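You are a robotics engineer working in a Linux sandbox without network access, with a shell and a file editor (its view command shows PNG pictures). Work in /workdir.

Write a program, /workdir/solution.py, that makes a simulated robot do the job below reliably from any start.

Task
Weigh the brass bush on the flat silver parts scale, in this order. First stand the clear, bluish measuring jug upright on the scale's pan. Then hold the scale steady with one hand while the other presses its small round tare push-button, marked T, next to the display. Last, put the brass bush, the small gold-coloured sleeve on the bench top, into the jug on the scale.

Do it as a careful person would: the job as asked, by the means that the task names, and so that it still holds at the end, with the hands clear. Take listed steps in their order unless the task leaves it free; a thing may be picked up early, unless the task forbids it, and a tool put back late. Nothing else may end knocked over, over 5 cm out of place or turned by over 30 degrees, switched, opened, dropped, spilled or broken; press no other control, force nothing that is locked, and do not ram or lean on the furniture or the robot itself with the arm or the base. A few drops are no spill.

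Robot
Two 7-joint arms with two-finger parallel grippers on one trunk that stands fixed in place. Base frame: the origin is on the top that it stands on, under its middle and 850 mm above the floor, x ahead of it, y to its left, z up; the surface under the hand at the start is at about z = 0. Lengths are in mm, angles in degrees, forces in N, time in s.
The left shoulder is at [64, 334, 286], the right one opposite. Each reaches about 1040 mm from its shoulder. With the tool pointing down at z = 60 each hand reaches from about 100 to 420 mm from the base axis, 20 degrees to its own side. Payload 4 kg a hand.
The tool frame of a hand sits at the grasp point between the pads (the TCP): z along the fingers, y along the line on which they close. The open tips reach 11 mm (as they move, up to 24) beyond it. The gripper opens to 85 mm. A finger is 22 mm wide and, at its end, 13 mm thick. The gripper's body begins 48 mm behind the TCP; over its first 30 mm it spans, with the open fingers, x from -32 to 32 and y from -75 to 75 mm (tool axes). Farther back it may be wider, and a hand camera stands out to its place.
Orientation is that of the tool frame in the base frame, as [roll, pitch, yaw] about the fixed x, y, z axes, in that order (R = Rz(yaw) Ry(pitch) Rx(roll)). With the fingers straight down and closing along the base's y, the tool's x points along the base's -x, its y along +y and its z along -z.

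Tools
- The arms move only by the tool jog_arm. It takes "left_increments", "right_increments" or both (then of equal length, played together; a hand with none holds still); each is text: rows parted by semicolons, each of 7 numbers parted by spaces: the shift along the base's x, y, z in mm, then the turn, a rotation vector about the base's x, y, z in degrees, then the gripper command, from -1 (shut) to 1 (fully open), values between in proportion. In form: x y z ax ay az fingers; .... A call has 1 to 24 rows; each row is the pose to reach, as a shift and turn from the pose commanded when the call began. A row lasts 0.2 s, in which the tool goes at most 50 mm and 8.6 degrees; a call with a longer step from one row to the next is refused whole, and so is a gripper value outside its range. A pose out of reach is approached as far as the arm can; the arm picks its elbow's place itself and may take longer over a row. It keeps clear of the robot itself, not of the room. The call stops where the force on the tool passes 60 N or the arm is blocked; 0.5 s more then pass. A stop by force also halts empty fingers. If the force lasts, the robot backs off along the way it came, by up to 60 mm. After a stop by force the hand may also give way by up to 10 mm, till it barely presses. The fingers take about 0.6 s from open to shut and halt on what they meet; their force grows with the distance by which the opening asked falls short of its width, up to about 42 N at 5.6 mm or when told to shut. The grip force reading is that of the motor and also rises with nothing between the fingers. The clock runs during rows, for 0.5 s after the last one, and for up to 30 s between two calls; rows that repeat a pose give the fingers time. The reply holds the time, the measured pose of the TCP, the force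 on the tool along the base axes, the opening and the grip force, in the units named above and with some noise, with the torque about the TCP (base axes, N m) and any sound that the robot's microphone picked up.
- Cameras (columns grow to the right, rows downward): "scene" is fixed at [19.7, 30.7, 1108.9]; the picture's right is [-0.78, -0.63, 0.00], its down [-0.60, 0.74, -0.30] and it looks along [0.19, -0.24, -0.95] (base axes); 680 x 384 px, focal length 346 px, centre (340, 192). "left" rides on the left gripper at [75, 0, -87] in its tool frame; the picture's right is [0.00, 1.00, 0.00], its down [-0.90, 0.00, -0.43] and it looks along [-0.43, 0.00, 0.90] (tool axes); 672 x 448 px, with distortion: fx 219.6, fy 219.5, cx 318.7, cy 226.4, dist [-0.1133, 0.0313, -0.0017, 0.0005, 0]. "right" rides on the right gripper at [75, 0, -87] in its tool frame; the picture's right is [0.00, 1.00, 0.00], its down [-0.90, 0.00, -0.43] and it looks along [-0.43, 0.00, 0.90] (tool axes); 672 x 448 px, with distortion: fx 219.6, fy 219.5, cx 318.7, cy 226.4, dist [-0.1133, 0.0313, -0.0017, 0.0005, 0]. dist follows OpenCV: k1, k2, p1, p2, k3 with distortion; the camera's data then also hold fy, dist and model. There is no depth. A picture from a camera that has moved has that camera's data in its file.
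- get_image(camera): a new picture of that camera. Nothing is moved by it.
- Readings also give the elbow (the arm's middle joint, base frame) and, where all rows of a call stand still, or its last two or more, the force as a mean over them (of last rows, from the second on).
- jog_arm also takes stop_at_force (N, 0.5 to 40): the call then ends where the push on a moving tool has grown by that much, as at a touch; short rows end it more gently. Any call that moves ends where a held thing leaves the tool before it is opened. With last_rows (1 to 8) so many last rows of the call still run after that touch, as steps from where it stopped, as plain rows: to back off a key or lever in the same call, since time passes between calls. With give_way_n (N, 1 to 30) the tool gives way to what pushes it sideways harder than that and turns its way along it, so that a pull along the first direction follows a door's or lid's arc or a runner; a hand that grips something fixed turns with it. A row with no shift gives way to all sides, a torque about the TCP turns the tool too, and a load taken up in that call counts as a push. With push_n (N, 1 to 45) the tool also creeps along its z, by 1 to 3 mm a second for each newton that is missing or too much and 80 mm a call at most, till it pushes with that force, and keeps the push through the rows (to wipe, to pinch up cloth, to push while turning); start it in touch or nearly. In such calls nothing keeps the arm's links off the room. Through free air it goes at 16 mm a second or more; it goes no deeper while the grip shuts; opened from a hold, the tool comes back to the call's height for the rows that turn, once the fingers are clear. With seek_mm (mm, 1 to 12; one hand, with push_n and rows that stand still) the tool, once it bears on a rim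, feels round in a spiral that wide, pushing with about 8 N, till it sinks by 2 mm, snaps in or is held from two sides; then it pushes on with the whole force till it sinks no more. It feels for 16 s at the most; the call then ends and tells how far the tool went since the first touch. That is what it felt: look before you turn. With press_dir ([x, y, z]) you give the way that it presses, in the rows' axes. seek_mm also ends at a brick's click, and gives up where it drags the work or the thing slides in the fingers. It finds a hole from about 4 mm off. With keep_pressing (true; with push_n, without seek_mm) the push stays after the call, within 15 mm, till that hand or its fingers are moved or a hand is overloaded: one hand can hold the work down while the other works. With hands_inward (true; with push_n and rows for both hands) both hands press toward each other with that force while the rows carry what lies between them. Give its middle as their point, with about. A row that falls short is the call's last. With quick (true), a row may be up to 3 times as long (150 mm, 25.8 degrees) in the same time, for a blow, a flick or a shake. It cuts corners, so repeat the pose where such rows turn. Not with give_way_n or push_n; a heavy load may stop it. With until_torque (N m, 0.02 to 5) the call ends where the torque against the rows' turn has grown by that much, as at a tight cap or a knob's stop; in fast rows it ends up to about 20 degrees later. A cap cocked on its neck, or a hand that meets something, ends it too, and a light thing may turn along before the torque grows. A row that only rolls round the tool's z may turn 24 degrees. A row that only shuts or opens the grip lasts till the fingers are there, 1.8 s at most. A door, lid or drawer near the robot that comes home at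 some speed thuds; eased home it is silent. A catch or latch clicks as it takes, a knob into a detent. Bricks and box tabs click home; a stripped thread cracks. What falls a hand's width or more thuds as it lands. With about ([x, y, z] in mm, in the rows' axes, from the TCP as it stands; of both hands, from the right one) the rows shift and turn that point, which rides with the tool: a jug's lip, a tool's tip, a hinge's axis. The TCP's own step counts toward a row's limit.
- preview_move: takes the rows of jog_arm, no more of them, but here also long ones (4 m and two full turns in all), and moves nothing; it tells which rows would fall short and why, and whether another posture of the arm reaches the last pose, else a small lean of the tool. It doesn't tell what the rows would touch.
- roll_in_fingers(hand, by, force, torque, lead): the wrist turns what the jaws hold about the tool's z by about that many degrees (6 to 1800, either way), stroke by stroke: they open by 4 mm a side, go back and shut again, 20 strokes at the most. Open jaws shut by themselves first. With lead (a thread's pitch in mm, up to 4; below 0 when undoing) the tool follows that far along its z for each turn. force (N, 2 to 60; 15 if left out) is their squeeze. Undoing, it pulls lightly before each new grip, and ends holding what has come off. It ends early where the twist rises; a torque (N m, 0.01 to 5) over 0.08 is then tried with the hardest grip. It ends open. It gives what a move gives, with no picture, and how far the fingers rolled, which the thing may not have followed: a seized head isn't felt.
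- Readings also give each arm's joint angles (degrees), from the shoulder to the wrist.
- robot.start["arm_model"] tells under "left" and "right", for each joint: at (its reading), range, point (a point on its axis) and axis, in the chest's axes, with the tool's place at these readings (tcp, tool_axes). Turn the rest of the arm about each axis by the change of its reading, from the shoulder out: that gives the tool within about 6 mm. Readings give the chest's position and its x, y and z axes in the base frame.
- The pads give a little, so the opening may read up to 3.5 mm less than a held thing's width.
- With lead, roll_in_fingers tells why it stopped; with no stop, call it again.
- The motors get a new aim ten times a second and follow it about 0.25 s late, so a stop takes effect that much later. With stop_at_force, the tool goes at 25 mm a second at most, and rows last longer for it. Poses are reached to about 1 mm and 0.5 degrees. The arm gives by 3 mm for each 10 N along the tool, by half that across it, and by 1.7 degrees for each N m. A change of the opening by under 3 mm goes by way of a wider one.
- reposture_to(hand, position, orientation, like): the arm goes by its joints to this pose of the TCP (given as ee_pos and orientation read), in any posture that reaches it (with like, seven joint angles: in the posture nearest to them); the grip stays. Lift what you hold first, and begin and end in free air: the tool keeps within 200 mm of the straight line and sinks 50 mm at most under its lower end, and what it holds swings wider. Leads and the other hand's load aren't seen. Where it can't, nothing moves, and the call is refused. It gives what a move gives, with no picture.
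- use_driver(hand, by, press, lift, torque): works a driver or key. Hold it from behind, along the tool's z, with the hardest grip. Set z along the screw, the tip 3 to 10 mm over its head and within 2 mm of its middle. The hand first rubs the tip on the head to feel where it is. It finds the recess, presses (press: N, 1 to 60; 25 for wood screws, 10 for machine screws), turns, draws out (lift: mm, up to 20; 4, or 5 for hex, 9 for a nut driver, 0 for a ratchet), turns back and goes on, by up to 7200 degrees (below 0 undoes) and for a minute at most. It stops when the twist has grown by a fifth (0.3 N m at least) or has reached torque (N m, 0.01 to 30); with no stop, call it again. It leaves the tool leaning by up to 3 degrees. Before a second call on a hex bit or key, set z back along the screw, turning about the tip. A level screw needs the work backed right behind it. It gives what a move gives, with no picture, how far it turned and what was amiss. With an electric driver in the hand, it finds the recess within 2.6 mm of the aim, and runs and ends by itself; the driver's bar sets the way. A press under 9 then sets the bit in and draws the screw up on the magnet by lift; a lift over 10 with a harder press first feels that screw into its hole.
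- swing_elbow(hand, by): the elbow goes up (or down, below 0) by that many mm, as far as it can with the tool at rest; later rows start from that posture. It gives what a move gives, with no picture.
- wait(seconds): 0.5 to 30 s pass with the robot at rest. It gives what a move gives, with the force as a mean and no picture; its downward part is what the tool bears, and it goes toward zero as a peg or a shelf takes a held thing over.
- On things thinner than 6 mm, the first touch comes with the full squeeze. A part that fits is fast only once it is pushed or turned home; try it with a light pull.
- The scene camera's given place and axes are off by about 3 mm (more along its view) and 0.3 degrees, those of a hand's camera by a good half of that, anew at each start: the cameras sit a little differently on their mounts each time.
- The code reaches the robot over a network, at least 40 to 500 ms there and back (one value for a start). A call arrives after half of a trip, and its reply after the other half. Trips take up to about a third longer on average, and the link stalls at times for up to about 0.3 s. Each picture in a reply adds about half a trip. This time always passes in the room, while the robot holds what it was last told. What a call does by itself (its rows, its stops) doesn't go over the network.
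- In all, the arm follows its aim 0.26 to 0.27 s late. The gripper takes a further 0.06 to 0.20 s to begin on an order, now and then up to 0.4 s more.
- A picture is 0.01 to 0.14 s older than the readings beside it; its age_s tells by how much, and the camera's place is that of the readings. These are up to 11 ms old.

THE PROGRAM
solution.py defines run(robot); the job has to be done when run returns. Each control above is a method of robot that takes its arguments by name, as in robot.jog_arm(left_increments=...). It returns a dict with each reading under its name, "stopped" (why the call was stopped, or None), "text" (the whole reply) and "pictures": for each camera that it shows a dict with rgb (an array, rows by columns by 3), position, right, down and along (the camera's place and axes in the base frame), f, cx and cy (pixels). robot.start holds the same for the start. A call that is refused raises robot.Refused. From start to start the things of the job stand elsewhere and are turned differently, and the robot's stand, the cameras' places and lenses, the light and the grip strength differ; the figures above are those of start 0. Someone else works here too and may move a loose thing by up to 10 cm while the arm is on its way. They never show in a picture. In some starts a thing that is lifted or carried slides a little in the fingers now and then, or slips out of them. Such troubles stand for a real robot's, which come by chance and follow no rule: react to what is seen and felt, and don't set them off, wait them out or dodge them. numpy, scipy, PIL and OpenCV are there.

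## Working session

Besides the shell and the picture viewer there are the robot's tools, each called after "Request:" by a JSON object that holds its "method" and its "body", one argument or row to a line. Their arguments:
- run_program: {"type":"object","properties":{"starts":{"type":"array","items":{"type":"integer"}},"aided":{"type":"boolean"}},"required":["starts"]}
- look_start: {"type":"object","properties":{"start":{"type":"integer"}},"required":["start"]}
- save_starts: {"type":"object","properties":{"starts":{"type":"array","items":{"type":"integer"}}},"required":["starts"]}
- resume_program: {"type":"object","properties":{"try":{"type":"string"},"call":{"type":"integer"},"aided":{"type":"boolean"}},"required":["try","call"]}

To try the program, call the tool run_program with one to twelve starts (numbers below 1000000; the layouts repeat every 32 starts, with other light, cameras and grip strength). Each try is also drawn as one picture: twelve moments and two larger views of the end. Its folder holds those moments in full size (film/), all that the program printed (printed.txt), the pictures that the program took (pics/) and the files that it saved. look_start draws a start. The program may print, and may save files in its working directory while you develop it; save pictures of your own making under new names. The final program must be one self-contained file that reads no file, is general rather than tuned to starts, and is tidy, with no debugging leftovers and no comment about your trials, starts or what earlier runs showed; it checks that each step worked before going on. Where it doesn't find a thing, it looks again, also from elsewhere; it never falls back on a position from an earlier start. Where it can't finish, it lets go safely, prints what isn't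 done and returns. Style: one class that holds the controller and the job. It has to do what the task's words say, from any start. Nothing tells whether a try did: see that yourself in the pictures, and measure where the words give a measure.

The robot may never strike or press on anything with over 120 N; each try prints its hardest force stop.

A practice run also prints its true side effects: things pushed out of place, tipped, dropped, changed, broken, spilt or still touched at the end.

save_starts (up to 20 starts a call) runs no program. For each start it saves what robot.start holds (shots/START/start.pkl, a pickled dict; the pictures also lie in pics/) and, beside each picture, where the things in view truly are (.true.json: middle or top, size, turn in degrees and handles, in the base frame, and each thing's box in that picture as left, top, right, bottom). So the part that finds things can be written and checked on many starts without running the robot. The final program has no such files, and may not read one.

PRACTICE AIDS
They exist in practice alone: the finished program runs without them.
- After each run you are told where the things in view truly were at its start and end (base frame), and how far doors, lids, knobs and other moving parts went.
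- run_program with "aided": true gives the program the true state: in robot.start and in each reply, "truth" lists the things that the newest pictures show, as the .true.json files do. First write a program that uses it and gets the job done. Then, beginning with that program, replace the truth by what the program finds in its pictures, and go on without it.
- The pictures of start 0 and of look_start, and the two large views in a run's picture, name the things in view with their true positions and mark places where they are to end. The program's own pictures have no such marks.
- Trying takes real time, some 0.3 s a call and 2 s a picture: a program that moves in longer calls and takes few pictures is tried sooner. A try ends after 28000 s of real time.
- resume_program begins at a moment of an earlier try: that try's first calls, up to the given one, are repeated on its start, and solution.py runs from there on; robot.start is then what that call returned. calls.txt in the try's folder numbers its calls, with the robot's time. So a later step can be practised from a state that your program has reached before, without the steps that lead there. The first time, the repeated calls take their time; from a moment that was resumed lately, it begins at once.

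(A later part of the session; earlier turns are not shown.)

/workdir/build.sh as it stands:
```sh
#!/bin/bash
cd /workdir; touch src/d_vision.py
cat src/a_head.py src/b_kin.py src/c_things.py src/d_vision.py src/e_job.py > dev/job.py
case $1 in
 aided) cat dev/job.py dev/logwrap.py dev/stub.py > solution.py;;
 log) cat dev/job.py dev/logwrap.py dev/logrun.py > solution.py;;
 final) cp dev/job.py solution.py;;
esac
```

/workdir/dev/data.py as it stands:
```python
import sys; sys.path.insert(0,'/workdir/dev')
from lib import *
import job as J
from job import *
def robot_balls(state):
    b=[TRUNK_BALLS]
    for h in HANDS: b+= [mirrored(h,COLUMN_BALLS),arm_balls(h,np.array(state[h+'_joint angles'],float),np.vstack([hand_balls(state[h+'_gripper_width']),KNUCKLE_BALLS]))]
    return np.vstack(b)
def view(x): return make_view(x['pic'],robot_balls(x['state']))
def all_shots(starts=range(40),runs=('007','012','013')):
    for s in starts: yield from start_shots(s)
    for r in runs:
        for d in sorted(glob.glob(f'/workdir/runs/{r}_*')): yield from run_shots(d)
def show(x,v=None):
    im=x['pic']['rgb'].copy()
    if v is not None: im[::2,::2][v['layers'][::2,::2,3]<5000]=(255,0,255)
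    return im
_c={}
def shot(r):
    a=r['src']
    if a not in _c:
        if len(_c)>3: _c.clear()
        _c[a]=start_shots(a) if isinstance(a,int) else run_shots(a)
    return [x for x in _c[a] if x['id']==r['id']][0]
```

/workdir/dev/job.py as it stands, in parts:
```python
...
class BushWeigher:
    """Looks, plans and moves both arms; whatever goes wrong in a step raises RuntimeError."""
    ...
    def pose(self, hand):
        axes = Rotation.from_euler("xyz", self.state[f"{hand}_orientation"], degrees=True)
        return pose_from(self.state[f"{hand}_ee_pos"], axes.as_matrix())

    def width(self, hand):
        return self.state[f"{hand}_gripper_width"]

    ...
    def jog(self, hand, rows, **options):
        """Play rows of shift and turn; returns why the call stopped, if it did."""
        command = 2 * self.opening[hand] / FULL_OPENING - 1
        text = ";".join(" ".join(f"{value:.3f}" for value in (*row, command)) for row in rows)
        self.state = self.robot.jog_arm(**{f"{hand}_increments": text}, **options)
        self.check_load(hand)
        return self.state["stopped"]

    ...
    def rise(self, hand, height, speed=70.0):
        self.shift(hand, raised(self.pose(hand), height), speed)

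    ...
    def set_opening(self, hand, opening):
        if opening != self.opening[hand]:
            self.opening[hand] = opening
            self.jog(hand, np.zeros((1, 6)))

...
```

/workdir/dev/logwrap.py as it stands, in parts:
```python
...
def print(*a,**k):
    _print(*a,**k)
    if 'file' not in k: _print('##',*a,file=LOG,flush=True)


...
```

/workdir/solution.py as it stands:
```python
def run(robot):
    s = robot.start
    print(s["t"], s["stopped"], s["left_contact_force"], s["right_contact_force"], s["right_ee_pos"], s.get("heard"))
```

View /workdir/dev/a.png

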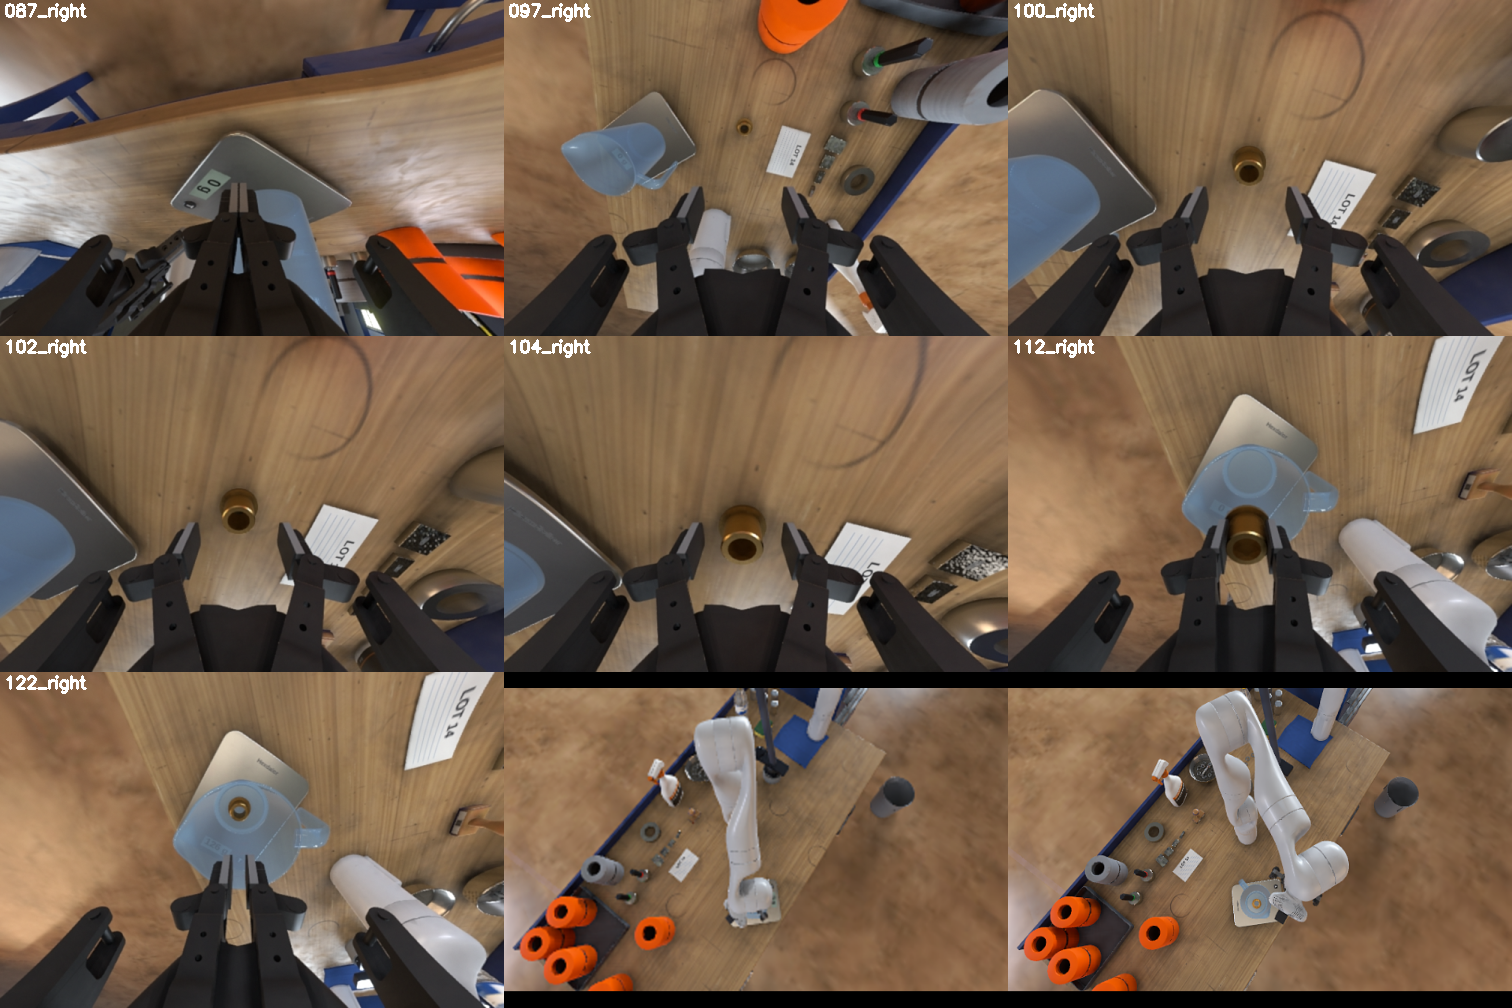

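```bash
cd /workdir && python3 - <<'E'
def rd(r):
    L=[l.split() for l in open(f'runs/{r}/calls.txt')]; out=[];t=0
    for l in L:
        out.append((int(l[0]),l[3][:3]+(l[4][0] if len(l)>4 else ''),round(float(l[1])-t,1))); t=float(l[1])
    return out
a,b=rd('058_start4098'),rd('059_start4098')
print(' '.join('%d:%s %.1f'%x for x in a if not x[1].startswith('get')))
print()
print(' '.join('%d:%s %.1f'%x for x in b if not x[1].startswith('get')))
E
ls runs/061_start4098 runs/061_start4098/pics | head -20; cat runs/061_start4098/calls.txt | grep -v get_im | awk '{printf "%s:%.1f ",$1,$2-t; t=$2}'; echo;  cat runs/058_start4098/calls.txt | grep -v get_im | awk '{printf "%s:%.1f ",$1,$2-t; t=$2}'
```

```text
4:jog 5.3 5:rep 2.6 6:rep 2.4 7:rep 3.2 8:rep 1.9 10:jog 2.3 12:jog 1.8 16:rep 5.8 17:rep 1.7 19:jog 2.4 21:jog 4.2 23:jog 2.2 24:jog 1.2 25:wai 1.8 26:jog 6.4 27:wai 1.1 28:rep 1.4 29:jog 6.2 30:wai 1.1 31:rep 1.2 32:jog 6.4 33:wai 1.1 34:rep 1.1 36:jog 1.9 37:jog 2.6 39:jog 2.4 40:jog 2.0 44:jog 6.9 45:jog 1.2 46:rep 3.7 47:rep 2.7 48:rep 2.1 50:rep 2.3 51:rep 1.8 52:rep 2.3 54:rep 2.9 56:jog 2.2 57:jog 2.7 58:jog 2.2 60:jog 2.3 61:jog 3.8 62:jog 1.8 63:wai 2.6 64:jog 1.8 65:jog 1.0 66:jog 1.2 71:jog 4.9 72:rep 2.6 73:rep 3.0 74:rep 2.7 75:rep 2.0 76:rep 2.3 77:rep 2.3 79:rep 3.6 81:jog 2.0 83:jog 2.5 85:jog 1.6 86:jog 0.8 87:jog 1.2 88:rep 2.6 89:rep 2.4 90:rep 3.2 92:jog 1.3 93:jog 4.8 94:jog 0.9 95:jog 1.2 96:jog 2.2 100:rep 5.6 101:rep 2.5

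4:jog 5.6 5:rep 2.7 6:rep 2.4 7:rep 3.1 8:rep 1.9 10:jog 2.4 12:jog 4.4 14:jog 2.2 15:jog 1.2 16:wai 1.9 17:jog 5.4 18:wai 1.1 19:rep 1.2 20:jog 5.4 21:wai 1.1 22:rep 1.2 23:jog 5.4 24:wai 1.1 25:rep 1.1 27:jog 1.7 28:jog 2.6 30:jog 2.3 31:jog 2.0 35:jog 7.3 36:jog 1.2 37:rep 3.4 38:rep 2.9 40:rep 2.7 41:rep 1.8 42:rep 3.1 44:rep 3.5 46:jog 2.5 47:jog 2.6 48:jog 2.3 50:jog 2.7 51:jog 3.7 52:jog 1.8 53:wai 2.6 54:jog 1.9 55:jog 1.0 56:jog 1.2 61:jog 5.7 62:rep 2.3 63:rep 2.8 64:rep 2.7 65:rep 2.9 66:rep 2.3 67:rep 2.3 69:rep 3.7 71:jog 2.0 73:jog 2.6 75:jog 1.6 76:jog 0.8 77:jog 1.2 78:rep 2.6 79:rep 2.5 80:rep 1.3 81:rep 2.5 83:jog 1.5 84:jog 4.8 85:jog 1.3 86:jog 1.2 87:jog 2.2 91:rep 6.5 92:rep 1.7
runs/061_start4098:
calls.txt
film
film.png
printed.txt
solution.py
4:5.9 5:2.6 6:2.4 7:3.2 8:1.9 10:2.4 12:1.9 16:6.3 17:1.7 19:2.5 21:4.3 23:2.3 24:1.2 25:1.8 26:6.4 27:1.1 28:1.4 29:6.2 30:1.1 31:1.2 32:6.4 33:1.1 34:1.1 36:2.0 37:2.6 39:2.5 40:2.0 44:7.6 45:1.2 46:3.7 47:2.7 48:2.1 50:2.4 51:1.8 52:2.3 54:3.0 56:2.4 57:2.7 58:2.2 60:2.4 61:3.8 62:1.8 63:2.6 64:1.8 65:1.0 66:-1.5 71:5.7 72:2.6 73:2.8 74:2.6 75:2.1 76:2.2 77:2.3 79:3.8 81:1.9 83:2.7 85:1.7 86:0.8 87:1.2 88:2.5 89:2.4 90:3.2 92:1.4 93:4.8 
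4:5.9 5:2.6 6:2.4 7:3.2 8:1.9 10:2.4 12:1.9 16:6.3 17:1.7 19:2.5 21:4.3 23:2.3 24:1.2 25:1.8 26:6.4 27:1.1 28:1.4 29:6.2 30:1.1 31:1.2 32:6.4 33:1.1 34:1.1 36:2.0 37:2.6 39:2.5 40:2.0 44:7.6 45:1.2 46:3.7 47:2.7 48:2.1 50:2.4 51:1.8 52:2.3 54:3.0 56:2.4 57:2.7 58:2.2 60:2.4 61:3.8 62:1.8 63:2.6 64:1.8 65:1.0 66:1.2 71:5.7 72:2.6 73:3.0 74:2.7 75:2.0 76:2.3 77:2.3 79:3.7 81:2.1 83:2.6 85:1.7 86:0.8 87:1.2 88:2.6 89:2.4 90:3.2 92:1.4 93:4.8 94:0.9 95:1.2 96:2.2 100:6.1 101:2.5 ls: cannot access 'runs/061_start4098/pics': No such file or directory
```

```bash
cd /workdir && grep -h "STOP" runs/*/log.txt | sed 's/.*STOP//; s/[0-9]\+/N/g' | cut -c1-100 | sort | uniq -c | sort -rn | head; grep -i "STOP.*force" runs/*/log.txt | cut -c1-220 | tail; cat runs/058_start4098/printed.txt; head -c 600 runs/058_start4098/pics/048_right.json
```

```text
     17  stopped in row N (right hand): the held thing left the tool; the commanded pose is now the 
      9  stopped (right hand): the held thing left the tool; the commanded pose is now the measured 
      7  stopped (left hand): the held thing left the tool; the commanded pose is now the measured  
      6  stopped in row N (left hand): the held thing left the tool; the commanded pose is now the  
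      2  stopped (right hand): the held thing left the tool; the commanded pose is now the measured {'heard'
      2  stopped (left hand): the held thing left the tool; the commanded pose is now the measured  {'heard'
      1  stopped in row N (right hand): the force on the tool passed its limit at N N (the reading {'stops s
runs/018_start169/log.txt:102 t175 jog r [219 -90 99] q [55 19 -1 132 0 29 -137] F [0 0 -1] w 33.7 STOP stopped in row 1 (right hand): the force on the tool passed its limit at 60 N (the reading {'stops so far': '1, the 
Setback: the jug is not where it was seen before.
Done.
{"position": [359.7, -563.3, 217.9], "right": [-0.7267, -0.6828, 0.076], "down": [-0.5942, 0.6802, 0.4293], "along": [-0.3448, 0.2668, -0.9], "f": 219.6, "cx": 318.7, "cy": 226.4, "fy": 219.5, "dist": [-0.1133, 0.0313, -0.0017, 0.0005, 0], "model": "radial", "age_s": 0.042}
```

```bash
cd /workdir && grep -n -B8 -A10 "passed its limit" runs/018_start169/log.txt | cut -c1-260; grep -l "stops so far" runs/*/log.txt; for r in runs/058_start*; do echo -n "$r: "; grep -v get_im $r/calls.txt | awk '{d[NR]=$2-t; t=$2; n[NR]=$4} END{for(i=NR-7;i<=NR;i++) printf "%s %.1f  ",substr(n[i],1,3),d[i]; print ""}'; done
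```

```text
120-95 t161 jog r [184 99 76] q [74 36 1 104 -1 40 -118] F [1 0 -2] w 29.7  
121-96 t165 rep r [192 60 221] q [73 19 2 100 -1 61 -123] dq=1 F [-1 -1 -2] w 29.7  
122-97 t166 rep r [202 5 221] q [68 13 1 109 0 58 -130] dq=1 F [-1 0 -2] w 29.7  
123-98 t168 rep r [219 -88 221] q [59 4 2 120 0 56 -140] dq=2 F [2 0 -2] w 29.7  
124-99 pic right
125-   spot ['jug'] ['right'] True {'jug': [222, -89, 18, 9]} lost []
126-100 t169 jog r [219 -89 214] q [58 4 2 121 0 55 -137] F [-1 0 -2] w 29.7  
127-101 t174 jog r [220 -90 99] q [55 19 -1 132 0 29 -137] F [0 -1 0] w 29.7  
128:102 t175 jog r [219 -90 99] q [55 19 -1 132 0 29 -137] F [0 0 -1] w 33.7 STOP stopped in row 1 (right hand): the force on the tool passed its limit at 60 N (the reading {'stops so far': '1, the hardest at 60 N'}
129-103 t176 jog r [219 -90 99] q [55 19 -1 132 0 29 -137] F [1 -1 1] w 10.1  {'stops so far': '1, the hardest at 60 N'}
130-104 t179 jog r [220 -90 221] q [55 4 -1 120 0 56 -136] F [0 0 0] w 10.1  {'stops so far': '1, the hardest at 60 N'}
131-105 pic scene
132-106 pic left
133-107 pic right
134-   spot ['scale', 'jug', 'bush'] ['scene', 'left', 'right'] True {'scale': [208, -84, 0, 253], 'jug': [226, -89, 18, 12], 'bush': [222, -88, 18, 0]} lost []
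135-108 t187 rep l [345 462 397] q [-12 0 13 90 0 90 34] dq=12 F [0 0 0] w 0.0  {'stops so far': '1, the hardest at 60 N'}
136-109 t189 rep r [220 -91 329] q [54 -3 -2 105 0 77 -136] dq=0 F [-1 0 0] w 10.1  {'stops so far': '1, the hardest at 60 N'}
137-110 t192 rep r [352 -248 364] q [14 -2 -1 98 0 84 -136] dq=0 F [0 0 -1] w 10.1  {'stops so far': '1, the hardest at 60 N'}
138-111 t194 rep r [345 -462 397] q [-6 0 19 90 0 90 -136] dq=19 F [0 0 0] w 10.1  {'stops so far': '1, the hardest at 60 N'}
runs/018_start169/log.txt
runs/058_start4096: jog 1.4  jog 1.1  jog 2.3  rep 7.8  rep 2.7  rep 2.6  rep 2.8  rep 1.4  
runs/058_start4097: rep 1.9  jog 2.4  jog 5.1  jog 1.5  jog 1.3  jog 2.5  rep 7.9  rep 2.7  
runs/058_start4098: rep 3.2  jog 1.4  jog 4.8  jog 0.9  jog 1.2  jog 2.2  rep 6.1  rep 2.5  
runs/058_start4099: jog 5.2  jog 1.3  jog 1.2  jog 2.5  rep 8.0  rep 3.4  rep 3.2  rep 2.3  
runs/058_start4100: jog 2.2  jog 5.1  jog 1.6  jog 1.3  jog 2.5  rep 7.6  rep 3.4  rep 3.2  
runs/058_start4101: jog 5.1  jog 1.3  jog 1.5  jog 2.5  rep 7.9  rep 2.1  rep 3.2  rep 3.1  
runs/058_start4102: rep 2.1  jog 1.5  jog 4.8  jog 1.0  jog 1.2  jog 2.2  rep 7.1  rep 2.2  
runs/058_start4103: jog 4.9  jog 1.0  jog 1.0  jog 2.2  rep 5.9  rep 1.8  rep 2.7  rep 3.5  
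runs/058_start4104: jog 5.1  jog 1.6  jog 1.4  jog 2.5  rep 9.0  rep 3.5  rep 3.4  rep 1.9  
runs/058_start4105: jog 4.9  jog 1.2  jog 1.1  jog 2.3  rep 7.3  rep 1.9  rep 2.5  rep 2.8  
runs/058_start4106: jog 5.0  jog 1.3  jog 1.4  jog 2.3  rep 7.4  rep 1.8  rep 3.1  rep 2.8  
```

```bash
cd /workdir && cat dev/job.py > solution.py && cat >> solution.py <<'E'


def run(robot):
    w = BushWeigher(robot); h = "right"; w.opening = {"left": 0.0, "right": 0.0}
    def T():
        return [t["centre"] for t in (w.state["truth"]["things"] if isinstance(w.state["truth"], dict) else w.state["truth"]) if t["name"] == "measuring jug"]
    for up in (0, 4, 4, 4):
        if up: w.rise(h, up, 20)
        for o in (33.7, 35, 36.5, 38, 40, 42, 45):
            w.opening[h] = o; s = w.jog(h, np.zeros((1, 6)))
            F = w.state["right_contact_force"]
            print(round(w.pose(h)[2], 1), o, w.width(h), F, w.state["right_grip_force"], (s or "")[:70], T())
            w.set_opening(h, 20.0)
            if s or abs(F[2]) > 6: break
E
```

```text
(no output)
```

Request:
{"method": "resume_program", "body": {
  "try": "059_start4098",
  "call": 84,
  "aided": true
}}

```text
start 4098: the program ran to its end; ended at 223 s after 59 calls; force stops 0; side effects: none; picture: runs/062_start4098/film.png
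truly, at the start (base frame, mm): measuring jug middle [203.0, -180.0, 73.0], turned 150.0 degrees; parts scale pan top [263.0, -551.0, 18.0], turned 133.0 degrees; parts scale middle [276.0, -539.0, 9.0], turned 133.0 degrees; parts scale tare button middle [301.0, -440.0, 19.0], slid to -0.0 (shut 0.0, open 2.0); brass bush middle [45.0, -637.0, 16.0], turned -132.0 degrees; jug top [216.0, -187.0, 4.0], turned 150.0 degrees
truly, at the end (base frame, mm): measuring jug middle [247.0, -546.0, 91.0], turned 165.0 degrees; parts scale pan top [263.0, -551.0, 18.0], turned 133.0 degrees; parts scale middle [276.0, -539.0, 9.0], turned 133.0 degrees; parts scale tare button middle [301.0, -440.0, 19.0], slid to -0.0 (shut 0.0, open 2.0); brass bush middle [265.0, -553.0, 38.0], turned -8.0 degrees; jug top [262.0, -550.0, 22.0], turned 165.0 degrees; inspection card middle [-80.0, -600.0, 1.0], turned 90.0 degrees; orange blank middle [20.0, -860.0, 69.0], turned -150.0 degrees; left bench drawer middle [235.0, -870.0, -124.0], slid to 0.0 (shut 0.0, open 380.0)
truly, parts that move: parts scale tare button slides from 0 (shut) to 2 (open) mm: -0 at the start, -0 to 1.6 on the way, -0 at the end; right bench drawer slides from 0 (shut) to 380 (open) mm: 0 at the start, 0 to 0 on the way, 0 at the end; left bench drawer slides from 0 (shut) to 380 (open) mm: 0 at the start, 0 to 0 on the way, 0 at the end; spray degreaser trigger turns from 0 (shut) to 20 (open) degrees: -0 at the start, -0 to -0 on the way, -0 at the end
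109.5 33.7 33.9 [0.0, -0.1, -0.9] 0.1  [[248.0, -547.0, 91.0]]
109.5 35 35.2 [0.4, -0.7, -0.4] 0.1  [[248.0, -547.0, 91.0]]
109.4 36.5 36.2 [0.3, -0.7, 0.7] 0.2  [[248.0, -547.0, 91.0]]
109.3 38 38.0 [0.2, 0.3, 0.1] 0.2  [[248.0, -547.0, 91.0]]
109.4 40 39.4 [0.4, -0.3, -0.1] 0.0  [[247.0, -547.0, 91.0]]
109.2 42 40.7 [0.1, 0.0, -0.7] 0.0  [[247.0, -547.0, 91.0]]
108.8 45 41.9 [-0.1, 0.6, -0.4] 0.0  [[247.0, -547.0, 91.0]]
113.1 33.7 33.5 [0.0, 1.1, -0.7] 0.0  [[247.0, -547.0, 91.0]]
113.0 35 35.5 [0.5, 1.0, -0.1] 0.1  [[247.0, -547.0, 91.0]]
112.9 36.5 36.6 [0.6, 0.2, -1.0] 0.1  [[247.0, -547.0, 91.0]]
112.8 38 38.4 [0.1, 0.0, 0.1] 0.0  [[247.0, -547.0, 91.0]]
113.7 40 40.4 [0.4, 0.9, -0.2] 0.0  [[247.0, -547.0, 91.0]]
113.6 42 41.0 [0.1, 0.1, -0.4] 0.1  [[247.0, -547.0, 91.0]]
113.2 45 42.2 [-0.7, 0.1, -1.7] 0.1  [[247.0, -546.0, 91.0]]
117.1 33.7 34.1 [1.1, 0.5, -0.1] 0.0  [[247.0, -546.0, 91.0]]
117.0 35 35.1 [-0.1, 1.2, 0.5] 0.0  [[247.0, -546.0, 91.0]]
116.9 36.5 36.1 [-0.4, 0.1, 0.2] 0.0  [[247.0, -546.0, 91.0]]
116.9 38 38.1 [0.6, -0.6, -0.9] 0.0  [[247.0, -546.0, 91.0]]
117.6 40 40.1 [1.3, -0.8, -0.5] 0.0  [[247.0, -546.0, 91.0]]
117.5 42 41.3 [0.2, 0.0, 0.4] 0.0  [[247.0, -546.0, 91.0]]
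117.1 45 43.6 [-1.0, 0.7, -1.9] 0.0  [[247.0, -546.0, 91.0]]
121.3 33.7 33.4 [-0.1, 0.1, -0.2] 0.1  [[247.0, -546.0, 91.0]]
121.3 35 35.7 [0.7, 0.2, -0.1] 0.1  [[247.0, -546.0, 91.0]]
121.3 36.5 36.4 [0.0, -0.1, 0.2] 0.0  [[247.0, -546.0, 91.0]]
121.3 38 38.4 [-0.6, 0.2, 0.5] 0.0  [[247.0, -546.0, 91.0]]
121.3 40 40.5 [0.3, 0.0, 0.5] 0.0  [[247.0, -546.0, 91.0]]
121.3 42 41.9 [0.4, -1.0, 0.1] 0.0  [[248.0, -546.0, 91.0]]
121.1 45 43.5 [1.0, -0.1, 0.4] 0.0  [[247.0, -546.0, 91.0]]
```

```bash
cd /workdir && ./build.sh final && md5sum solution.py
```

```text
0c220631b83f9d50118be4816ef6e0ab  solution.py
```

Request:
{"method": "run_program", "body": {
  "starts": [4107,4108,4109,4110,4111,4112,4113,4114,4115,4116,4117],
  "aided": false
}}

```text
start 4107: the program ran to its end; ended at 216 s after 103 calls; force stops 0; side effects: none; picture: runs/063_start4107/film.png
truly, at the start (base frame, mm): measuring jug middle [141.0, -158.0, 73.0], turned -76.0 degrees; parts scale pan top [248.0, 150.0, 18.0], turned -44.0 degrees; parts scale middle [235.0, 137.0, 9.0], turned -44.0 degrees; parts scale tare button middle [214.0, 37.0, 19.0], slid to -0.0 (shut 0.0, open 2.0); brass bush middle [172.0, 358.0, 16.0], turned 123.0 degrees; jug top [137.0, -144.0, 4.0], turned -76.0 degrees; spray degreaser trigger middle [657.0, 64.0, 225.0], turned to -0.0 degrees (shut 0.0, open 20.0); rubber stamp middle [530.0, 50.0, 39.0], turned -90.0 degrees
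truly, at the end (base frame, mm): measuring jug middle [265.0, 164.0, 91.0], turned 42.0 degrees; parts scale pan top [248.0, 150.0, 18.0], turned -44.0 degrees; parts scale middle [235.0, 137.0, 9.0], turned -44.0 degrees; parts scale tare button middle [214.0, 37.0, 19.0], slid to -0.0 (shut 0.0, open 2.0); brass bush middle [251.0, 151.0, 38.0], turned 84.0 degrees; jug top [254.0, 154.0, 22.0], turned 42.0 degrees; orange blank middle [330.0, 510.0, 69.0], turned 30.0 degrees; lid middle [670.0, -520.0, 210.0], turned -90.0 degrees; green plug gauge middle [520.0, 490.0, 64.0], turned -90.0 degrees; red plug gauge middle [540.0, 390.0, 64.0], turned -90.0 degrees; microfibre cloth middle [342.0, -592.0, 3.0]; sponge middle [535.0, -530.0, 16.0]; washer middle [510.0, -368.0, 1.0], turned -90.0 degrees
truly, parts that move: parts scale tare button slides from 0 (shut) to 2 (open) mm: -0 at the start, -0 to 1.6 on the way, -0 at the end; spray degreaser trigger turns from 0 (shut) to 20 (open) degrees: -0 at the start, -0 to -0 on the way, -0 at the end; right bench drawer slides from 0 (shut) to 380 (open) mm: 0 at the start, 0 to 0 on the way, 0 at the end; left bench drawer slides from 0 (shut) to 380 (open) mm: 0 at the start, 0 to 0 on the way, 0 at the end
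Done.

start 4108: the program ran to its end; ended at 228 s after 119 calls; force stops 0; side effects: none; picture: runs/063_start4108/film.png
truly, at the start (base frame, mm): measuring jug middle [181.0, 144.0, 73.0], turned -68.0 degrees; parts scale pan top [398.0, 175.0, 18.0], turned -164.0 degrees; parts scale middle [393.0, 192.0, 9.0], turned -164.0 degrees; parts scale tare button middle [317.0, 260.0, 19.0], slid to -0.0 (shut 0.0, open 2.0); brass bush middle [545.0, 71.0, 16.0], turned 28.0 degrees; jug top [176.0, 158.0, 4.0], turned -68.0 degrees; spray degreaser trigger middle [414.0, -308.0, 225.0], turned to -0.0 degrees (shut 0.0, open 20.0)
truly, at the end (base frame, mm): measuring jug middle [402.0, 160.0, 91.0], turned -75.0 degrees; parts scale pan top [398.0, 175.0, 18.0], turned -164.0 degrees; parts scale middle [393.0, 192.0, 9.0], turned -164.0 degrees; parts scale tare button middle [317.0, 260.0, 19.0], slid to -0.0 (shut 0.0, open 2.0); brass bush middle [399.0, 177.0, 38.0], turned 112.0 degrees; jug top [398.0, 174.0, 22.0], turned -75.0 degrees; spray degreaser trigger middle [414.0, -308.0, 225.0], turned to -0.0 degrees (shut 0.0, open 20.0); spray degreaser middle [380.0, -320.0, 135.0], turned -160.0 degrees; nut middle [232.0, -316.0, 18.0], turned -174.0 degrees; washer middle [208.0, -335.0, 15.0], turned -165.0 degrees; nut middle [192.0, -322.0, 23.0], turned 141.0 degrees; wing nut middle [232.0, -284.0, 24.0], turned 113.0 degrees; nut middle [177.0, -328.0, 18.0], turned -83.0 degrees; bolt middle [202.0, -298.0, 23.0], turned 0.0 degrees; steel parts dish middle [200.0, -300.0, 21.0], turned 180.0 degrees; nut middle [208.0, -265.0, 18.0], turned 149.0 degrees
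truly, parts that move: parts scale tare button slides from 0 (shut) to 2 (open) mm: -0 at the start, -0 to 1.5 on the way, -0 at the end; spray degreaser trigger turns from 0 (shut) to 20 (open) degrees: -0 at the start, -0 to -0 on the way, -0 at the end; right bench drawer slides from 0 (shut) to 380 (open) mm: 0 at the start, 0 to 0 on the way, 0 at the end
Setback: the bush is not where it was seen before.
Setback: the bush slipped out of the right hand.
Done.

start 4109: the program ran to its end; ended at 174 s after 94 calls; force stops 0; side effects: none; picture: runs/063_start4109/film.png
truly, at the start (base frame, mm): measuring jug middle [178.0, -130.0, 73.0], turned 80.0 degrees; parts scale pan top [253.0, 85.0, 18.0], turned -92.0 degrees; parts scale middle [235.0, 86.0, 9.0], turned -92.0 degrees; parts scale tare button middle [147.0, 35.0, 19.0], slid to -0.0 (shut 0.0, open 2.0); brass bush middle [328.0, 240.0, 16.0], turned 126.0 degrees; jug top [176.0, -144.0, 4.0], turned 80.0 degrees; spray degreaser trigger middle [657.0, 164.0, 225.0], turned to -0.0 degrees (shut 0.0, open 20.0); rubber stamp middle [530.0, 150.0, 39.0], turned -90.0 degrees; steel parts dish middle [460.0, -70.0, 21.0], turned -90.0 degrees; inspection card middle [430.0, 350.0, 1.0], turned -90.0 degrees
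truly, at the end (base frame, mm): measuring jug middle [269.0, 91.0, 91.0], turned 25.0 degrees; parts scale pan top [253.0, 85.0, 18.0], turned -92.0 degrees; parts scale middle [235.0, 86.0, 9.0], turned -92.0 degrees; parts scale tare button middle [147.0, 35.0, 19.0], slid to -0.0 (shut 0.0, open 2.0); brass bush middle [254.0, 83.0, 38.0], turned 148.0 degrees; jug top [256.0, 85.0, 22.0], turned 25.0 degrees; orange blank middle [330.0, 610.0, 69.0], turned 30.0 degrees; microfibre cloth middle [342.0, -492.0, 3.0]; red plug gauge middle [540.0, 490.0, 64.0], turned -90.0 degrees; green plug gauge middle [520.0, 590.0, 64.0], turned -90.0 degrees; inspection card middle [430.0, 350.0, 1.0], turned -90.0 degrees; sponge middle [535.0, -430.0, 16.0]; aluminium slug middle [550.0, -550.0, 30.0], turned -90.0 degrees; fifty millimetre gauge block middle [540.0, 405.0, 5.0], turned -95.0 degrees
truly, parts that move: parts scale tare button slides from 0 (shut) to 2 (open) mm: -0 at the start, -0 to 1.8 on the way, -0 at the end; spray degreaser trigger turns from 0 (shut) to 20 (open) degrees: -0 at the start, -0 to -0 on the way, -0 at the end; right bench drawer slides from 0 (shut) to 380 (open) mm: 0 at the start, 0 to 0 on the way, 0 at the end
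Done.

start 4110: the program ran to its end; ended at 191 s after 96 calls; force stops 0; side effects: none; picture: runs/063_start4110/film.png
truly, at the start (base frame, mm): measuring jug middle [159.0, 184.0, 73.0], turned 86.0 degrees; parts scale pan top [171.0, -159.0, 18.0], turned 102.0 degrees; parts scale middle [189.0, -155.0, 9.0], turned 102.0 degrees; parts scale tare button middle [262.0, -84.0, 19.0], slid to -0.0 (shut 0.0, open 2.0); brass bush middle [328.0, -364.0, 16.0], turned -14.0 degrees; jug top [158.0, 169.0, 4.0], turned 86.0 degrees
truly, at the end (base frame, mm): measuring jug middle [155.0, -142.0, 91.0], turned 131.0 degrees; parts scale pan top [171.0, -159.0, 18.0], turned 102.0 degrees; parts scale middle [189.0, -155.0, 9.0], turned 102.0 degrees; parts scale tare button middle [262.0, -84.0, 19.0], slid to -0.0 (shut 0.0, open 2.0); brass bush middle [164.0, -157.0, 38.0], turned 65.0 degrees; jug top [165.0, -153.0, 22.0], turned 131.0 degrees
truly, parts that move: parts scale tare button slides from 0 (shut) to 2 (open) mm: -0 at the start, -0 to 1.6 on the way, -0 at the end; right bench drawer slides from 0 (shut) to 380 (open) mm: 0 at the start, 0 to 0 on the way, 0 at the end; left bench drawer slides from 0 (shut) to 380 (open) mm: 0 at the start, 0 to 0 on the way, 0 at the end
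Done.

start 4111: the program ran to its end; ended at 232 s after 110 calls; force stops 0; side effects: none; picture: runs/063_start4111/film.png
truly, at the start (base frame, mm): measuring jug middle [358.0, -352.0, 73.0], turned -87.0 degrees; parts scale pan top [215.0, 16.0, 18.0], turned -78.0 degrees; parts scale middle [197.0, 12.0, 9.0], turned -78.0 degrees; parts scale tare button middle [124.0, -59.0, 19.0], slid to -0.0 (shut 0.0, open 2.0); brass bush middle [426.0, 354.0, 16.0], turned 101.0 degrees; jug top [357.0, -337.0, 4.0], turned -87.0 degrees; spray degreaser trigger middle [657.0, 64.0, 225.0], turned to -0.0 degrees (shut 0.0, open 20.0); rubber stamp middle [530.0, 50.0, 39.0], turned -90.0 degrees; spray degreaser middle [670.0, 30.0, 135.0], turned -70.0 degrees; steel parts dish middle [460.0, -170.0, 21.0], turned -90.0 degrees; washer middle [510.0, -300.0, 1.0], turned -90.0 degrees; ten millimetre gauge block middle [540.0, 161.0, 5.0], turned -83.0 degrees; washer middle [521.0, -334.0, 1.0], turned -90.0 degrees; twenty millimetre gauge block middle [540.0, 209.0, 5.0], turned -87.0 degrees; washer middle [510.0, -368.0, 1.0], turned -90.0 degrees; inspection card middle [430.0, 250.0, 1.0], turned -90.0 degrees
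truly, at the end (base frame, mm): measuring jug middle [225.0, 16.0, 91.0], turned 10.0 degrees; parts scale pan top [215.0, 16.0, 18.0], turned -78.0 degrees; parts scale middle [197.0, 12.0, 9.0], turned -78.0 degrees; parts scale tare button middle [124.0, -59.0, 19.0], slid to -0.0 (shut 0.0, open 2.0); brass bush middle [206.0, 15.0, 38.0], turned 146.0 degrees; jug top [210.0, 14.0, 22.0], turned 10.0 degrees; orange blank middle [330.0, 510.0, 69.0], turned 30.0 degrees; lid middle [670.0, -520.0, 210.0], turned -90.0 degrees; green plug gauge middle [520.0, 490.0, 64.0], turned -90.0 degrees; microfibre cloth middle [342.0, -592.0, 3.0]; red plug gauge middle [540.0, 390.0, 64.0], turned -90.0 degrees; sponge middle [535.0, -530.0, 16.0]; washer middle [510.0, -368.0, 1.0], turned -90.0 degrees
truly, parts that move: parts scale tare button slides from 0 (shut) to 2 (open) mm: -0 at the start, -0 to -0 on the way, -0 at the end; spray degreaser trigger turns from 0 (shut) to 20 (open) degrees: -0 at the start, -0 to -0 on the way, -0 at the end; right bench drawer slides from 0 (shut) to 380 (open) mm: 0 at the start, 0 to 0 on the way, 0 at the end
Setback: the jug is not where it was seen before.
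Done.

start 4112: the program ran to its end; ended at 306 s after 143 calls; force stops 0; side effects: none; picture: runs/063_start4112/film.png
truly, at the start (base frame, mm): measuring jug middle [120.0, -588.0, 73.0], turned 72.0 degrees; parts scale pan top [209.0, -46.0, 18.0], turned -44.0 degrees; parts scale middle [197.0, -59.0, 9.0], turned -44.0 degrees; parts scale tare button middle [177.0, -159.0, 19.0], slid to -0.0 (shut 0.0, open 2.0); brass bush middle [164.0, 294.0, 16.0], turned 20.0 degrees; jug top [116.0, -602.0, 4.0], turned 72.0 degrees; spray degreaser trigger middle [657.0, -136.0, 225.0], turned to -0.0 degrees (shut 0.0, open 20.0); rubber stamp middle [530.0, -150.0, 39.0], turned -90.0 degrees; inspection card middle [430.0, 50.0, 1.0], turned -90.0 degrees
truly, at the end (base frame, mm): measuring jug middle [205.0, -26.0, 91.0], turned 107.0 degrees; parts scale pan top [209.0, -46.0, 18.0], turned -44.0 degrees; parts scale middle [197.0, -59.0, 9.0], turned -44.0 degrees; parts scale tare button middle [177.0, -159.0, 19.0], slid to -0.0 (shut 0.0, open 2.0); brass bush middle [214.0, -42.0, 38.0], turned 79.0 degrees; jug top [210.0, -40.0, 22.0], turned 107.0 degrees; orange blank middle [330.0, 570.0, 69.0], turned 70.0 degrees; orange blank middle [330.0, 310.0, 69.0], turned 30.0 degrees; orange blank middle [522.0, 582.0, 73.0], turned -10.0 degrees; steel parts dish middle [460.0, -370.0, 21.0], turned -90.0 degrees; washer middle [510.0, -500.0, 1.0], turned -90.0 degrees; green plug gauge middle [520.0, 290.0, 64.0], turned -90.0 degrees; washer middle [521.0, -534.0, 1.0], turned -90.0 degrees; washer middle [510.0, -568.0, 1.0], turned -90.0 degrees; orange blank middle [655.0, 455.0, 73.0], turned -50.0 degrees
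truly, parts that move: parts scale tare button slides from 0 (shut) to 2 (open) mm: -0 at the start, -0 to 1.7 on the way, -0 at the end; spray degreaser trigger turns from 0 (shut) to 20 (open) degrees: -0 at the start, -0 to -0 on the way, -0 at the end; right bench drawer slides from 0 (shut) to 380 (open) mm: 0 at the start, 0 to 0 on the way, 0 at the end
Setback: the jug has slid down in the fingers.
Setback: the jug is not where it was seen before.
Done.

start 4113: the program ran to its end; ended at 257 s after 126 calls; force stops 0; side effects: none; picture: runs/063_start4113/film.png
truly, at the start (base frame, mm): measuring jug middle [224.0, 258.0, 73.0], turned -154.0 degrees; parts scale pan top [218.0, -128.0, 18.0], turned 133.0 degrees; parts scale middle [231.0, -116.0, 9.0], turned 133.0 degrees; parts scale tare button middle [257.0, -17.0, 19.0], slid to -0.0 (shut 0.0, open 2.0); brass bush middle [0.0, -230.0, 16.0], turned -101.0 degrees; jug top [237.0, 264.0, 4.0], turned -154.0 degrees
truly, at the end (base frame, mm): measuring jug middle [205.0, -141.0, 91.0], turned -138.0 degrees; parts scale pan top [218.0, -128.0, 18.0], turned 133.0 degrees; parts scale middle [231.0, -116.0, 9.0], turned 133.0 degrees; parts scale tare button middle [257.0, -17.0, 19.0], slid to -0.0 (shut 0.0, open 2.0); brass bush middle [210.0, -133.0, 40.0], turned -50.0 degrees; jug top [215.0, -131.0, 22.0], turned -138.0 degrees
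truly, parts that move: parts scale tare button slides from 0 (shut) to 2 (open) mm: -0 at the start, -0 to 1.5 on the way, -0 at the end; right bench drawer slides from 0 (shut) to 380 (open) mm: 0 at the start, 0 to 0 on the way, 0 at the end; spray degreaser trigger turns from 0 (shut) to 20 (open) degrees: -0 at the start, -0 to -0 on the way, -0 at the end
Setback: the bush slipped out of the left hand.
Setback: the bush sits badly between the fingers.
Done.

start 4114: the program ran to its end; ended at 182 s after 86 calls; force stops 0; side effects: none; picture: runs/063_start4114/film.png
truly, at the start (base frame, mm): measuring jug middle [286.0, 261.0, 73.0], turned 45.0 degrees; parts scale pan top [184.0, -79.0, 18.0], turned 84.0 degrees; parts scale middle [202.0, -81.0, 9.0], turned 84.0 degrees; parts scale tare button middle [294.0, -36.0, 19.0], slid to -0.0 (shut 0.0, open 2.0); brass bush middle [234.0, -374.0, 16.0], turned 134.0 degrees; jug top [276.0, 251.0, 4.0], turned 45.0 degrees
truly, at the end (base frame, mm): measuring jug middle [175.0, -63.0, 91.0], turned 114.0 degrees; parts scale pan top [184.0, -79.0, 18.0], turned 84.0 degrees; parts scale middle [202.0, -81.0, 9.0], turned 84.0 degrees; parts scale tare button middle [294.0, -36.0, 19.0], slid to -0.0 (shut 0.0, open 2.0); brass bush middle [184.0, -80.0, 38.0], turned 50.0 degrees; jug top [181.0, -76.0, 22.0], turned 114.0 degrees
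truly, parts that move: parts scale tare button slides from 0 (shut) to 2 (open) mm: -0 at the start, -0 to 1.5 on the way, -0 at the end; left bench drawer slides from 0 (shut) to 380 (open) mm: 0 at the start, 0 to 0 on the way, 0 at the end
Done.

start 4115: the program ran to its end; ended at 175 s after 94 calls; force stops 0; side effects: none; picture: runs/063_start4115/film.png
truly, at the start (base frame, mm): measuring jug middle [275.0, 39.0, 73.0], turned -11.0 degrees; parts scale pan top [283.0, -181.0, 18.0], turned 83.0 degrees; parts scale middle [301.0, -183.0, 9.0], turned 83.0 degrees; parts scale tare button middle [393.0, -138.0, 19.0], slid to -0.0 (shut 0.0, open 2.0); brass bush middle [218.0, -412.0, 16.0], turned -136.0 degrees; jug top [261.0, 42.0, 4.0], turned -11.0 degrees
truly, at the end (base frame, mm): measuring jug middle [272.0, -181.0, 91.0], turned -161.0 degrees; parts scale pan top [283.0, -181.0, 18.0], turned 83.0 degrees; parts scale middle [301.0, -183.0, 9.0], turned 83.0 degrees; parts scale tare button middle [393.0, -138.0, 19.0], slid to -0.0 (shut 0.0, open 2.0); brass bush middle [288.0, -171.0, 38.0], turned -86.0 degrees; jug top [286.0, -176.0, 22.0], turned -161.0 degrees
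truly, parts that move: parts scale tare button slides from 0 (shut) to 2 (open) mm: -0 at the start, -0 to 1.6 on the way, -0 at the end; right bench drawer slides from 0 (shut) to 380 (open) mm: 0 at the start, 0 to 0 on the way, 0 at the end; left bench drawer slides from 0 (shut) to 380 (open) mm: 0 at the start, 0 to 0 on the way, 0 at the end
Done.

start 4116: the program ran to its end; ended at 244 s after 119 calls; force stops 0; side effects: none; picture: runs/063_start4116/film.png
truly, at the start (base frame, mm): measuring jug middle [245.0, -360.0, 73.0], turned 37.0 degrees; parts scale pan top [269.0, -88.0, 18.0], turned -105.0 degrees; parts scale middle [252.0, -83.0, 9.0], turned -105.0 degrees; parts scale tare button middle [155.0, -114.0, 19.0], slid to -0.0 (shut 0.0, open 2.0); brass bush middle [145.0, 237.0, 16.0], turned 65.0 degrees; jug top [233.0, -369.0, 4.0], turned 37.0 degrees; spray degreaser trigger middle [657.0, -136.0, 225.0], turned to -0.0 degrees (shut 0.0, open 20.0); rubber stamp middle [530.0, -150.0, 39.0], turned -90.0 degrees; spray degreaser middle [670.0, -170.0, 135.0], turned -70.0 degrees; ten millimetre gauge block middle [540.0, -39.0, 5.0], turned -83.0 degrees; twenty millimetre gauge block middle [540.0, 9.0, 5.0], turned -87.0 degrees; lid middle [670.0, -720.0, 210.0], turned -90.0 degrees; inspection card middle [430.0, 50.0, 1.0], turned -90.0 degrees; thirty millimetre gauge block middle [540.0, 57.0, 5.0], turned -91.0 degrees; fifty millimetre gauge block middle [540.0, 105.0, 5.0], turned -95.0 degrees; washer middle [510.0, -500.0, 1.0], turned -90.0 degrees
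truly, at the end (base frame, mm): measuring jug middle [284.0, -85.0, 91.0], turned 15.0 degrees; parts scale pan top [269.0, -88.0, 18.0], turned -105.0 degrees; parts scale middle [252.0, -83.0, 9.0], turned -105.0 degrees; parts scale tare button middle [155.0, -114.0, 19.0], slid to -0.0 (shut 0.0, open 2.0); brass bush middle [268.0, -93.0, 38.0], turned 6.0 degrees; jug top [270.0, -89.0, 22.0], turned 15.0 degrees; orange blank middle [330.0, 570.0, 69.0], turned 70.0 degrees; orange blank middle [330.0, 310.0, 69.0], turned 30.0 degrees; orange blank middle [522.0, 582.0, 73.0], turned -10.0 degrees; steel parts dish middle [460.0, -370.0, 21.0], turned -90.0 degrees; washer middle [510.0, -500.0, 1.0], turned -90.0 degrees; green plug gauge middle [520.0, 290.0, 64.0], turned -90.0 degrees; washer middle [521.0, -534.0, 1.0], turned -90.0 degrees; washer middle [510.0, -568.0, 1.0], turned -90.0 degrees; orange blank middle [655.0, 455.0, 73.0], turned -50.0 degrees
truly, parts that move: parts scale tare button slides from 0 (shut) to 2 (open) mm: -0 at the start, -0 to 1.6 on the way, -0 at the end; spray degreaser trigger turns from 0 (shut) to 20 (open) degrees: -0 at the start, -0 to -0 on the way, -0 at the end
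Setback: the jug is not where it was seen before.
Setback: the jug has slid down in the fingers.
Done.

start 4117: the program ran to its end; ended at 213 s after 117 calls; force stops 0; side effects: none; picture: runs/063_start4117/film.png
truly, at the start (base frame, mm): measuring jug middle [245.0, -274.0, 73.0], turned 137.0 degrees; parts scale pan top [209.0, 2.0, 18.0], turned -45.0 degrees; parts scale middle [196.0, -11.0, 9.0], turned -45.0 degrees; parts scale tare button middle [174.0, -111.0, 19.0], slid to -0.0 (shut 0.0, open 2.0); brass bush middle [225.0, 305.0, 16.0], turned 179.0 degrees; jug top [256.0, -284.0, 4.0], turned 137.0 degrees; spray degreaser trigger middle [657.0, 64.0, 225.0], turned to -0.0 degrees (shut 0.0, open 20.0); spray degreaser middle [670.0, 30.0, 135.0], turned -70.0 degrees; rubber stamp middle [530.0, 50.0, 39.0], turned -90.0 degrees; ten millimetre gauge block middle [540.0, 161.0, 5.0], turned -83.0 degrees; wing nut middle [634.0, -118.0, 24.0], turned -157.0 degrees; nut middle [615.0, -142.0, 18.0], turned -121.0 degrees; nut middle [666.0, -118.0, 18.0], turned -84.0 degrees; twenty millimetre gauge block middle [540.0, 209.0, 5.0], turned -87.0 degrees; bolt middle [648.0, -148.0, 23.0], turned 90.0 degrees; steel parts dish middle [650.0, -150.0, 21.0], turned -90.0 degrees
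truly, at the end (base frame, mm): measuring jug middle [215.0, 8.0, 91.0], turned 79.0 degrees; parts scale pan top [209.0, 2.0, 18.0], turned -45.0 degrees; parts scale middle [196.0, -11.0, 9.0], turned -45.0 degrees; parts scale tare button middle [174.0, -111.0, 19.0], slid to -0.0 (shut 0.0, open 2.0); brass bush middle [210.0, -9.0, 38.0], turned 179.0 degrees; jug top [212.0, -6.0, 22.0], turned 79.0 degrees; orange blank middle [330.0, 510.0, 69.0], turned 30.0 degrees; lid middle [670.0, -520.0, 210.0], turned -90.0 degrees; green plug gauge middle [520.0, 490.0, 64.0], turned -90.0 degrees; microfibre cloth middle [342.0, -592.0, 3.0]; red plug gauge middle [540.0, 390.0, 64.0], turned -90.0 degrees; sponge middle [535.0, -530.0, 16.0]; washer middle [510.0, -368.0, 1.0], turned -90.0 degrees
truly, parts that move: parts scale tare button slides from 0 (shut) to 2 (open) mm: -0 at the start, -0 to 1.6 on the way, -0 at the end; spray degreaser trigger turns from 0 (shut) to 20 (open) degrees: -0 at the start, -0 to -0 on the way, -0 at the end; right bench drawer slides from 0 (shut) to 380 (open) mm: 0 at the start, 0 to 0 on the way, 0 at the end; left bench drawer slides from 0 (shut) to 380 (open) mm: 0 at the start, 0 to 0 on the way, 0 at the end
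Setback: the bush is not where it was seen before.
Setback: the bush slipped out of the right hand.
Done.
```

```bash
cd /workdir/dev && cat disp2.py; export OMP_NUM_THREADS=1 OPENBLAS_NUM_THREADS=1; python3 disp2.py 063 4107:235,137,-44 4108:393,192,-164 4109:235,86,-92 4110:189,-155,102 4111:197,12,-78 4112:197,-59,-44 4113:231,-116,133 4114:202,-81,84 4115:301,-183,83 4116:252,-83,-105 4117:196,-11,-45 && cp a.png b.png && python3 disp2.py 058 4096:195,-63,-101 4097:237,-607,103 4098:276,-539,133 4099:189,-118,93 4100:203,-95,124 4101:249,135,-90 4102:244,345,-83 4103:198,-68,-95 4104:119,-154,-92 4105:204,-86,-107 4106:249,135,-90
```

```text
"""disp2.py RUNPREFIX start:x,y,yaw ...  -> dev/a.png: display after the tare and at the end"""
from data import *
pre=sys.argv[1]; ims=[]
far=np.array([[0,0,-5000,1.]])
def cropd(path,p,tag):
    pic=loadpic(path); v=make_view(pic,far)
    q=aligned_scale(v,p); sc=fit_controls(v,q[None],2)[0]
    if not alike(q,p,12,6): q=p; sc=-1
    a=np.mgrid[20:-20:-0.5,-40:40:0.5]
    X=on_thing(q,DISPLAY+np.dstack([a[1],a[0],0*a[0]]))
    uv=J.project(v,X).astype(np.float32); rgb=cv2.remap(pic['rgb'],uv,None,cv2.INTER_CUBIC)
    area=np.linalg.norm(uv[0,0]-uv[0,-1])*np.linalg.norm(uv[0,0]-uv[-1,0])
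    return max(sc,0)*min(area,3000)**0.5,label(rgb,tag+' '+os.path.basename(path)[:5])
for arg in sys.argv[2:]:
    s,r=arg.split(':'); x,y,yaw=map(float,r.split(',')); p=np.array([x,y,0,yaw])
    d=f'/workdir/runs/{pre}_start{s}'
    calls=[l.split()[-1] for l in open(d+'/calls.txt')]
    pics=sorted(f[:-4] for f in glob.glob(d+'/pics/*.png') if not os.path.basename(f).startswith('000'))
    w=max(i for i,c in enumerate(calls) if c=='wait'); k=calls[:w].count('get_image')
    n=next(i for i in range(k,len(pics)) if pics[i].endswith('scene'))
    ims.append(max((cropd(f,p,s+' tare') for f in pics[k:n+3]),key=lambda c:c[0])[1])
    film=sorted(glob.glob(d+'/film/*.png'))[-1]
    ends=sorted((cropd(f,p,s+' end') for f in pics[-3:]),key=lambda c:-c[0])
    ims.append(ends[0][1])
    pic=loadpic(d+'/pics/000_scene'); im=np.array(Image.open(film).convert('RGB')); pic['rgb']=cv2.resize(im,pic['rgb'].shape[1::-1])
    v=make_view(pic,far); q=aligned_scale(v,p); a=np.mgrid[20:-20:-0.5,-40:40:0.5]
    X=on_thing(q if alike(q,p,12,6) else p,DISPLAY+np.dstack([a[1],a[0],0*a[0]]))
    ims.append(label(cv2.remap(pic['rgb'],J.project(v,X).astype(np.float32),None,cv2.INTER_CUBIC),s+' film end'))
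sheet(ims,9,'/workdir/dev/a.png')
```

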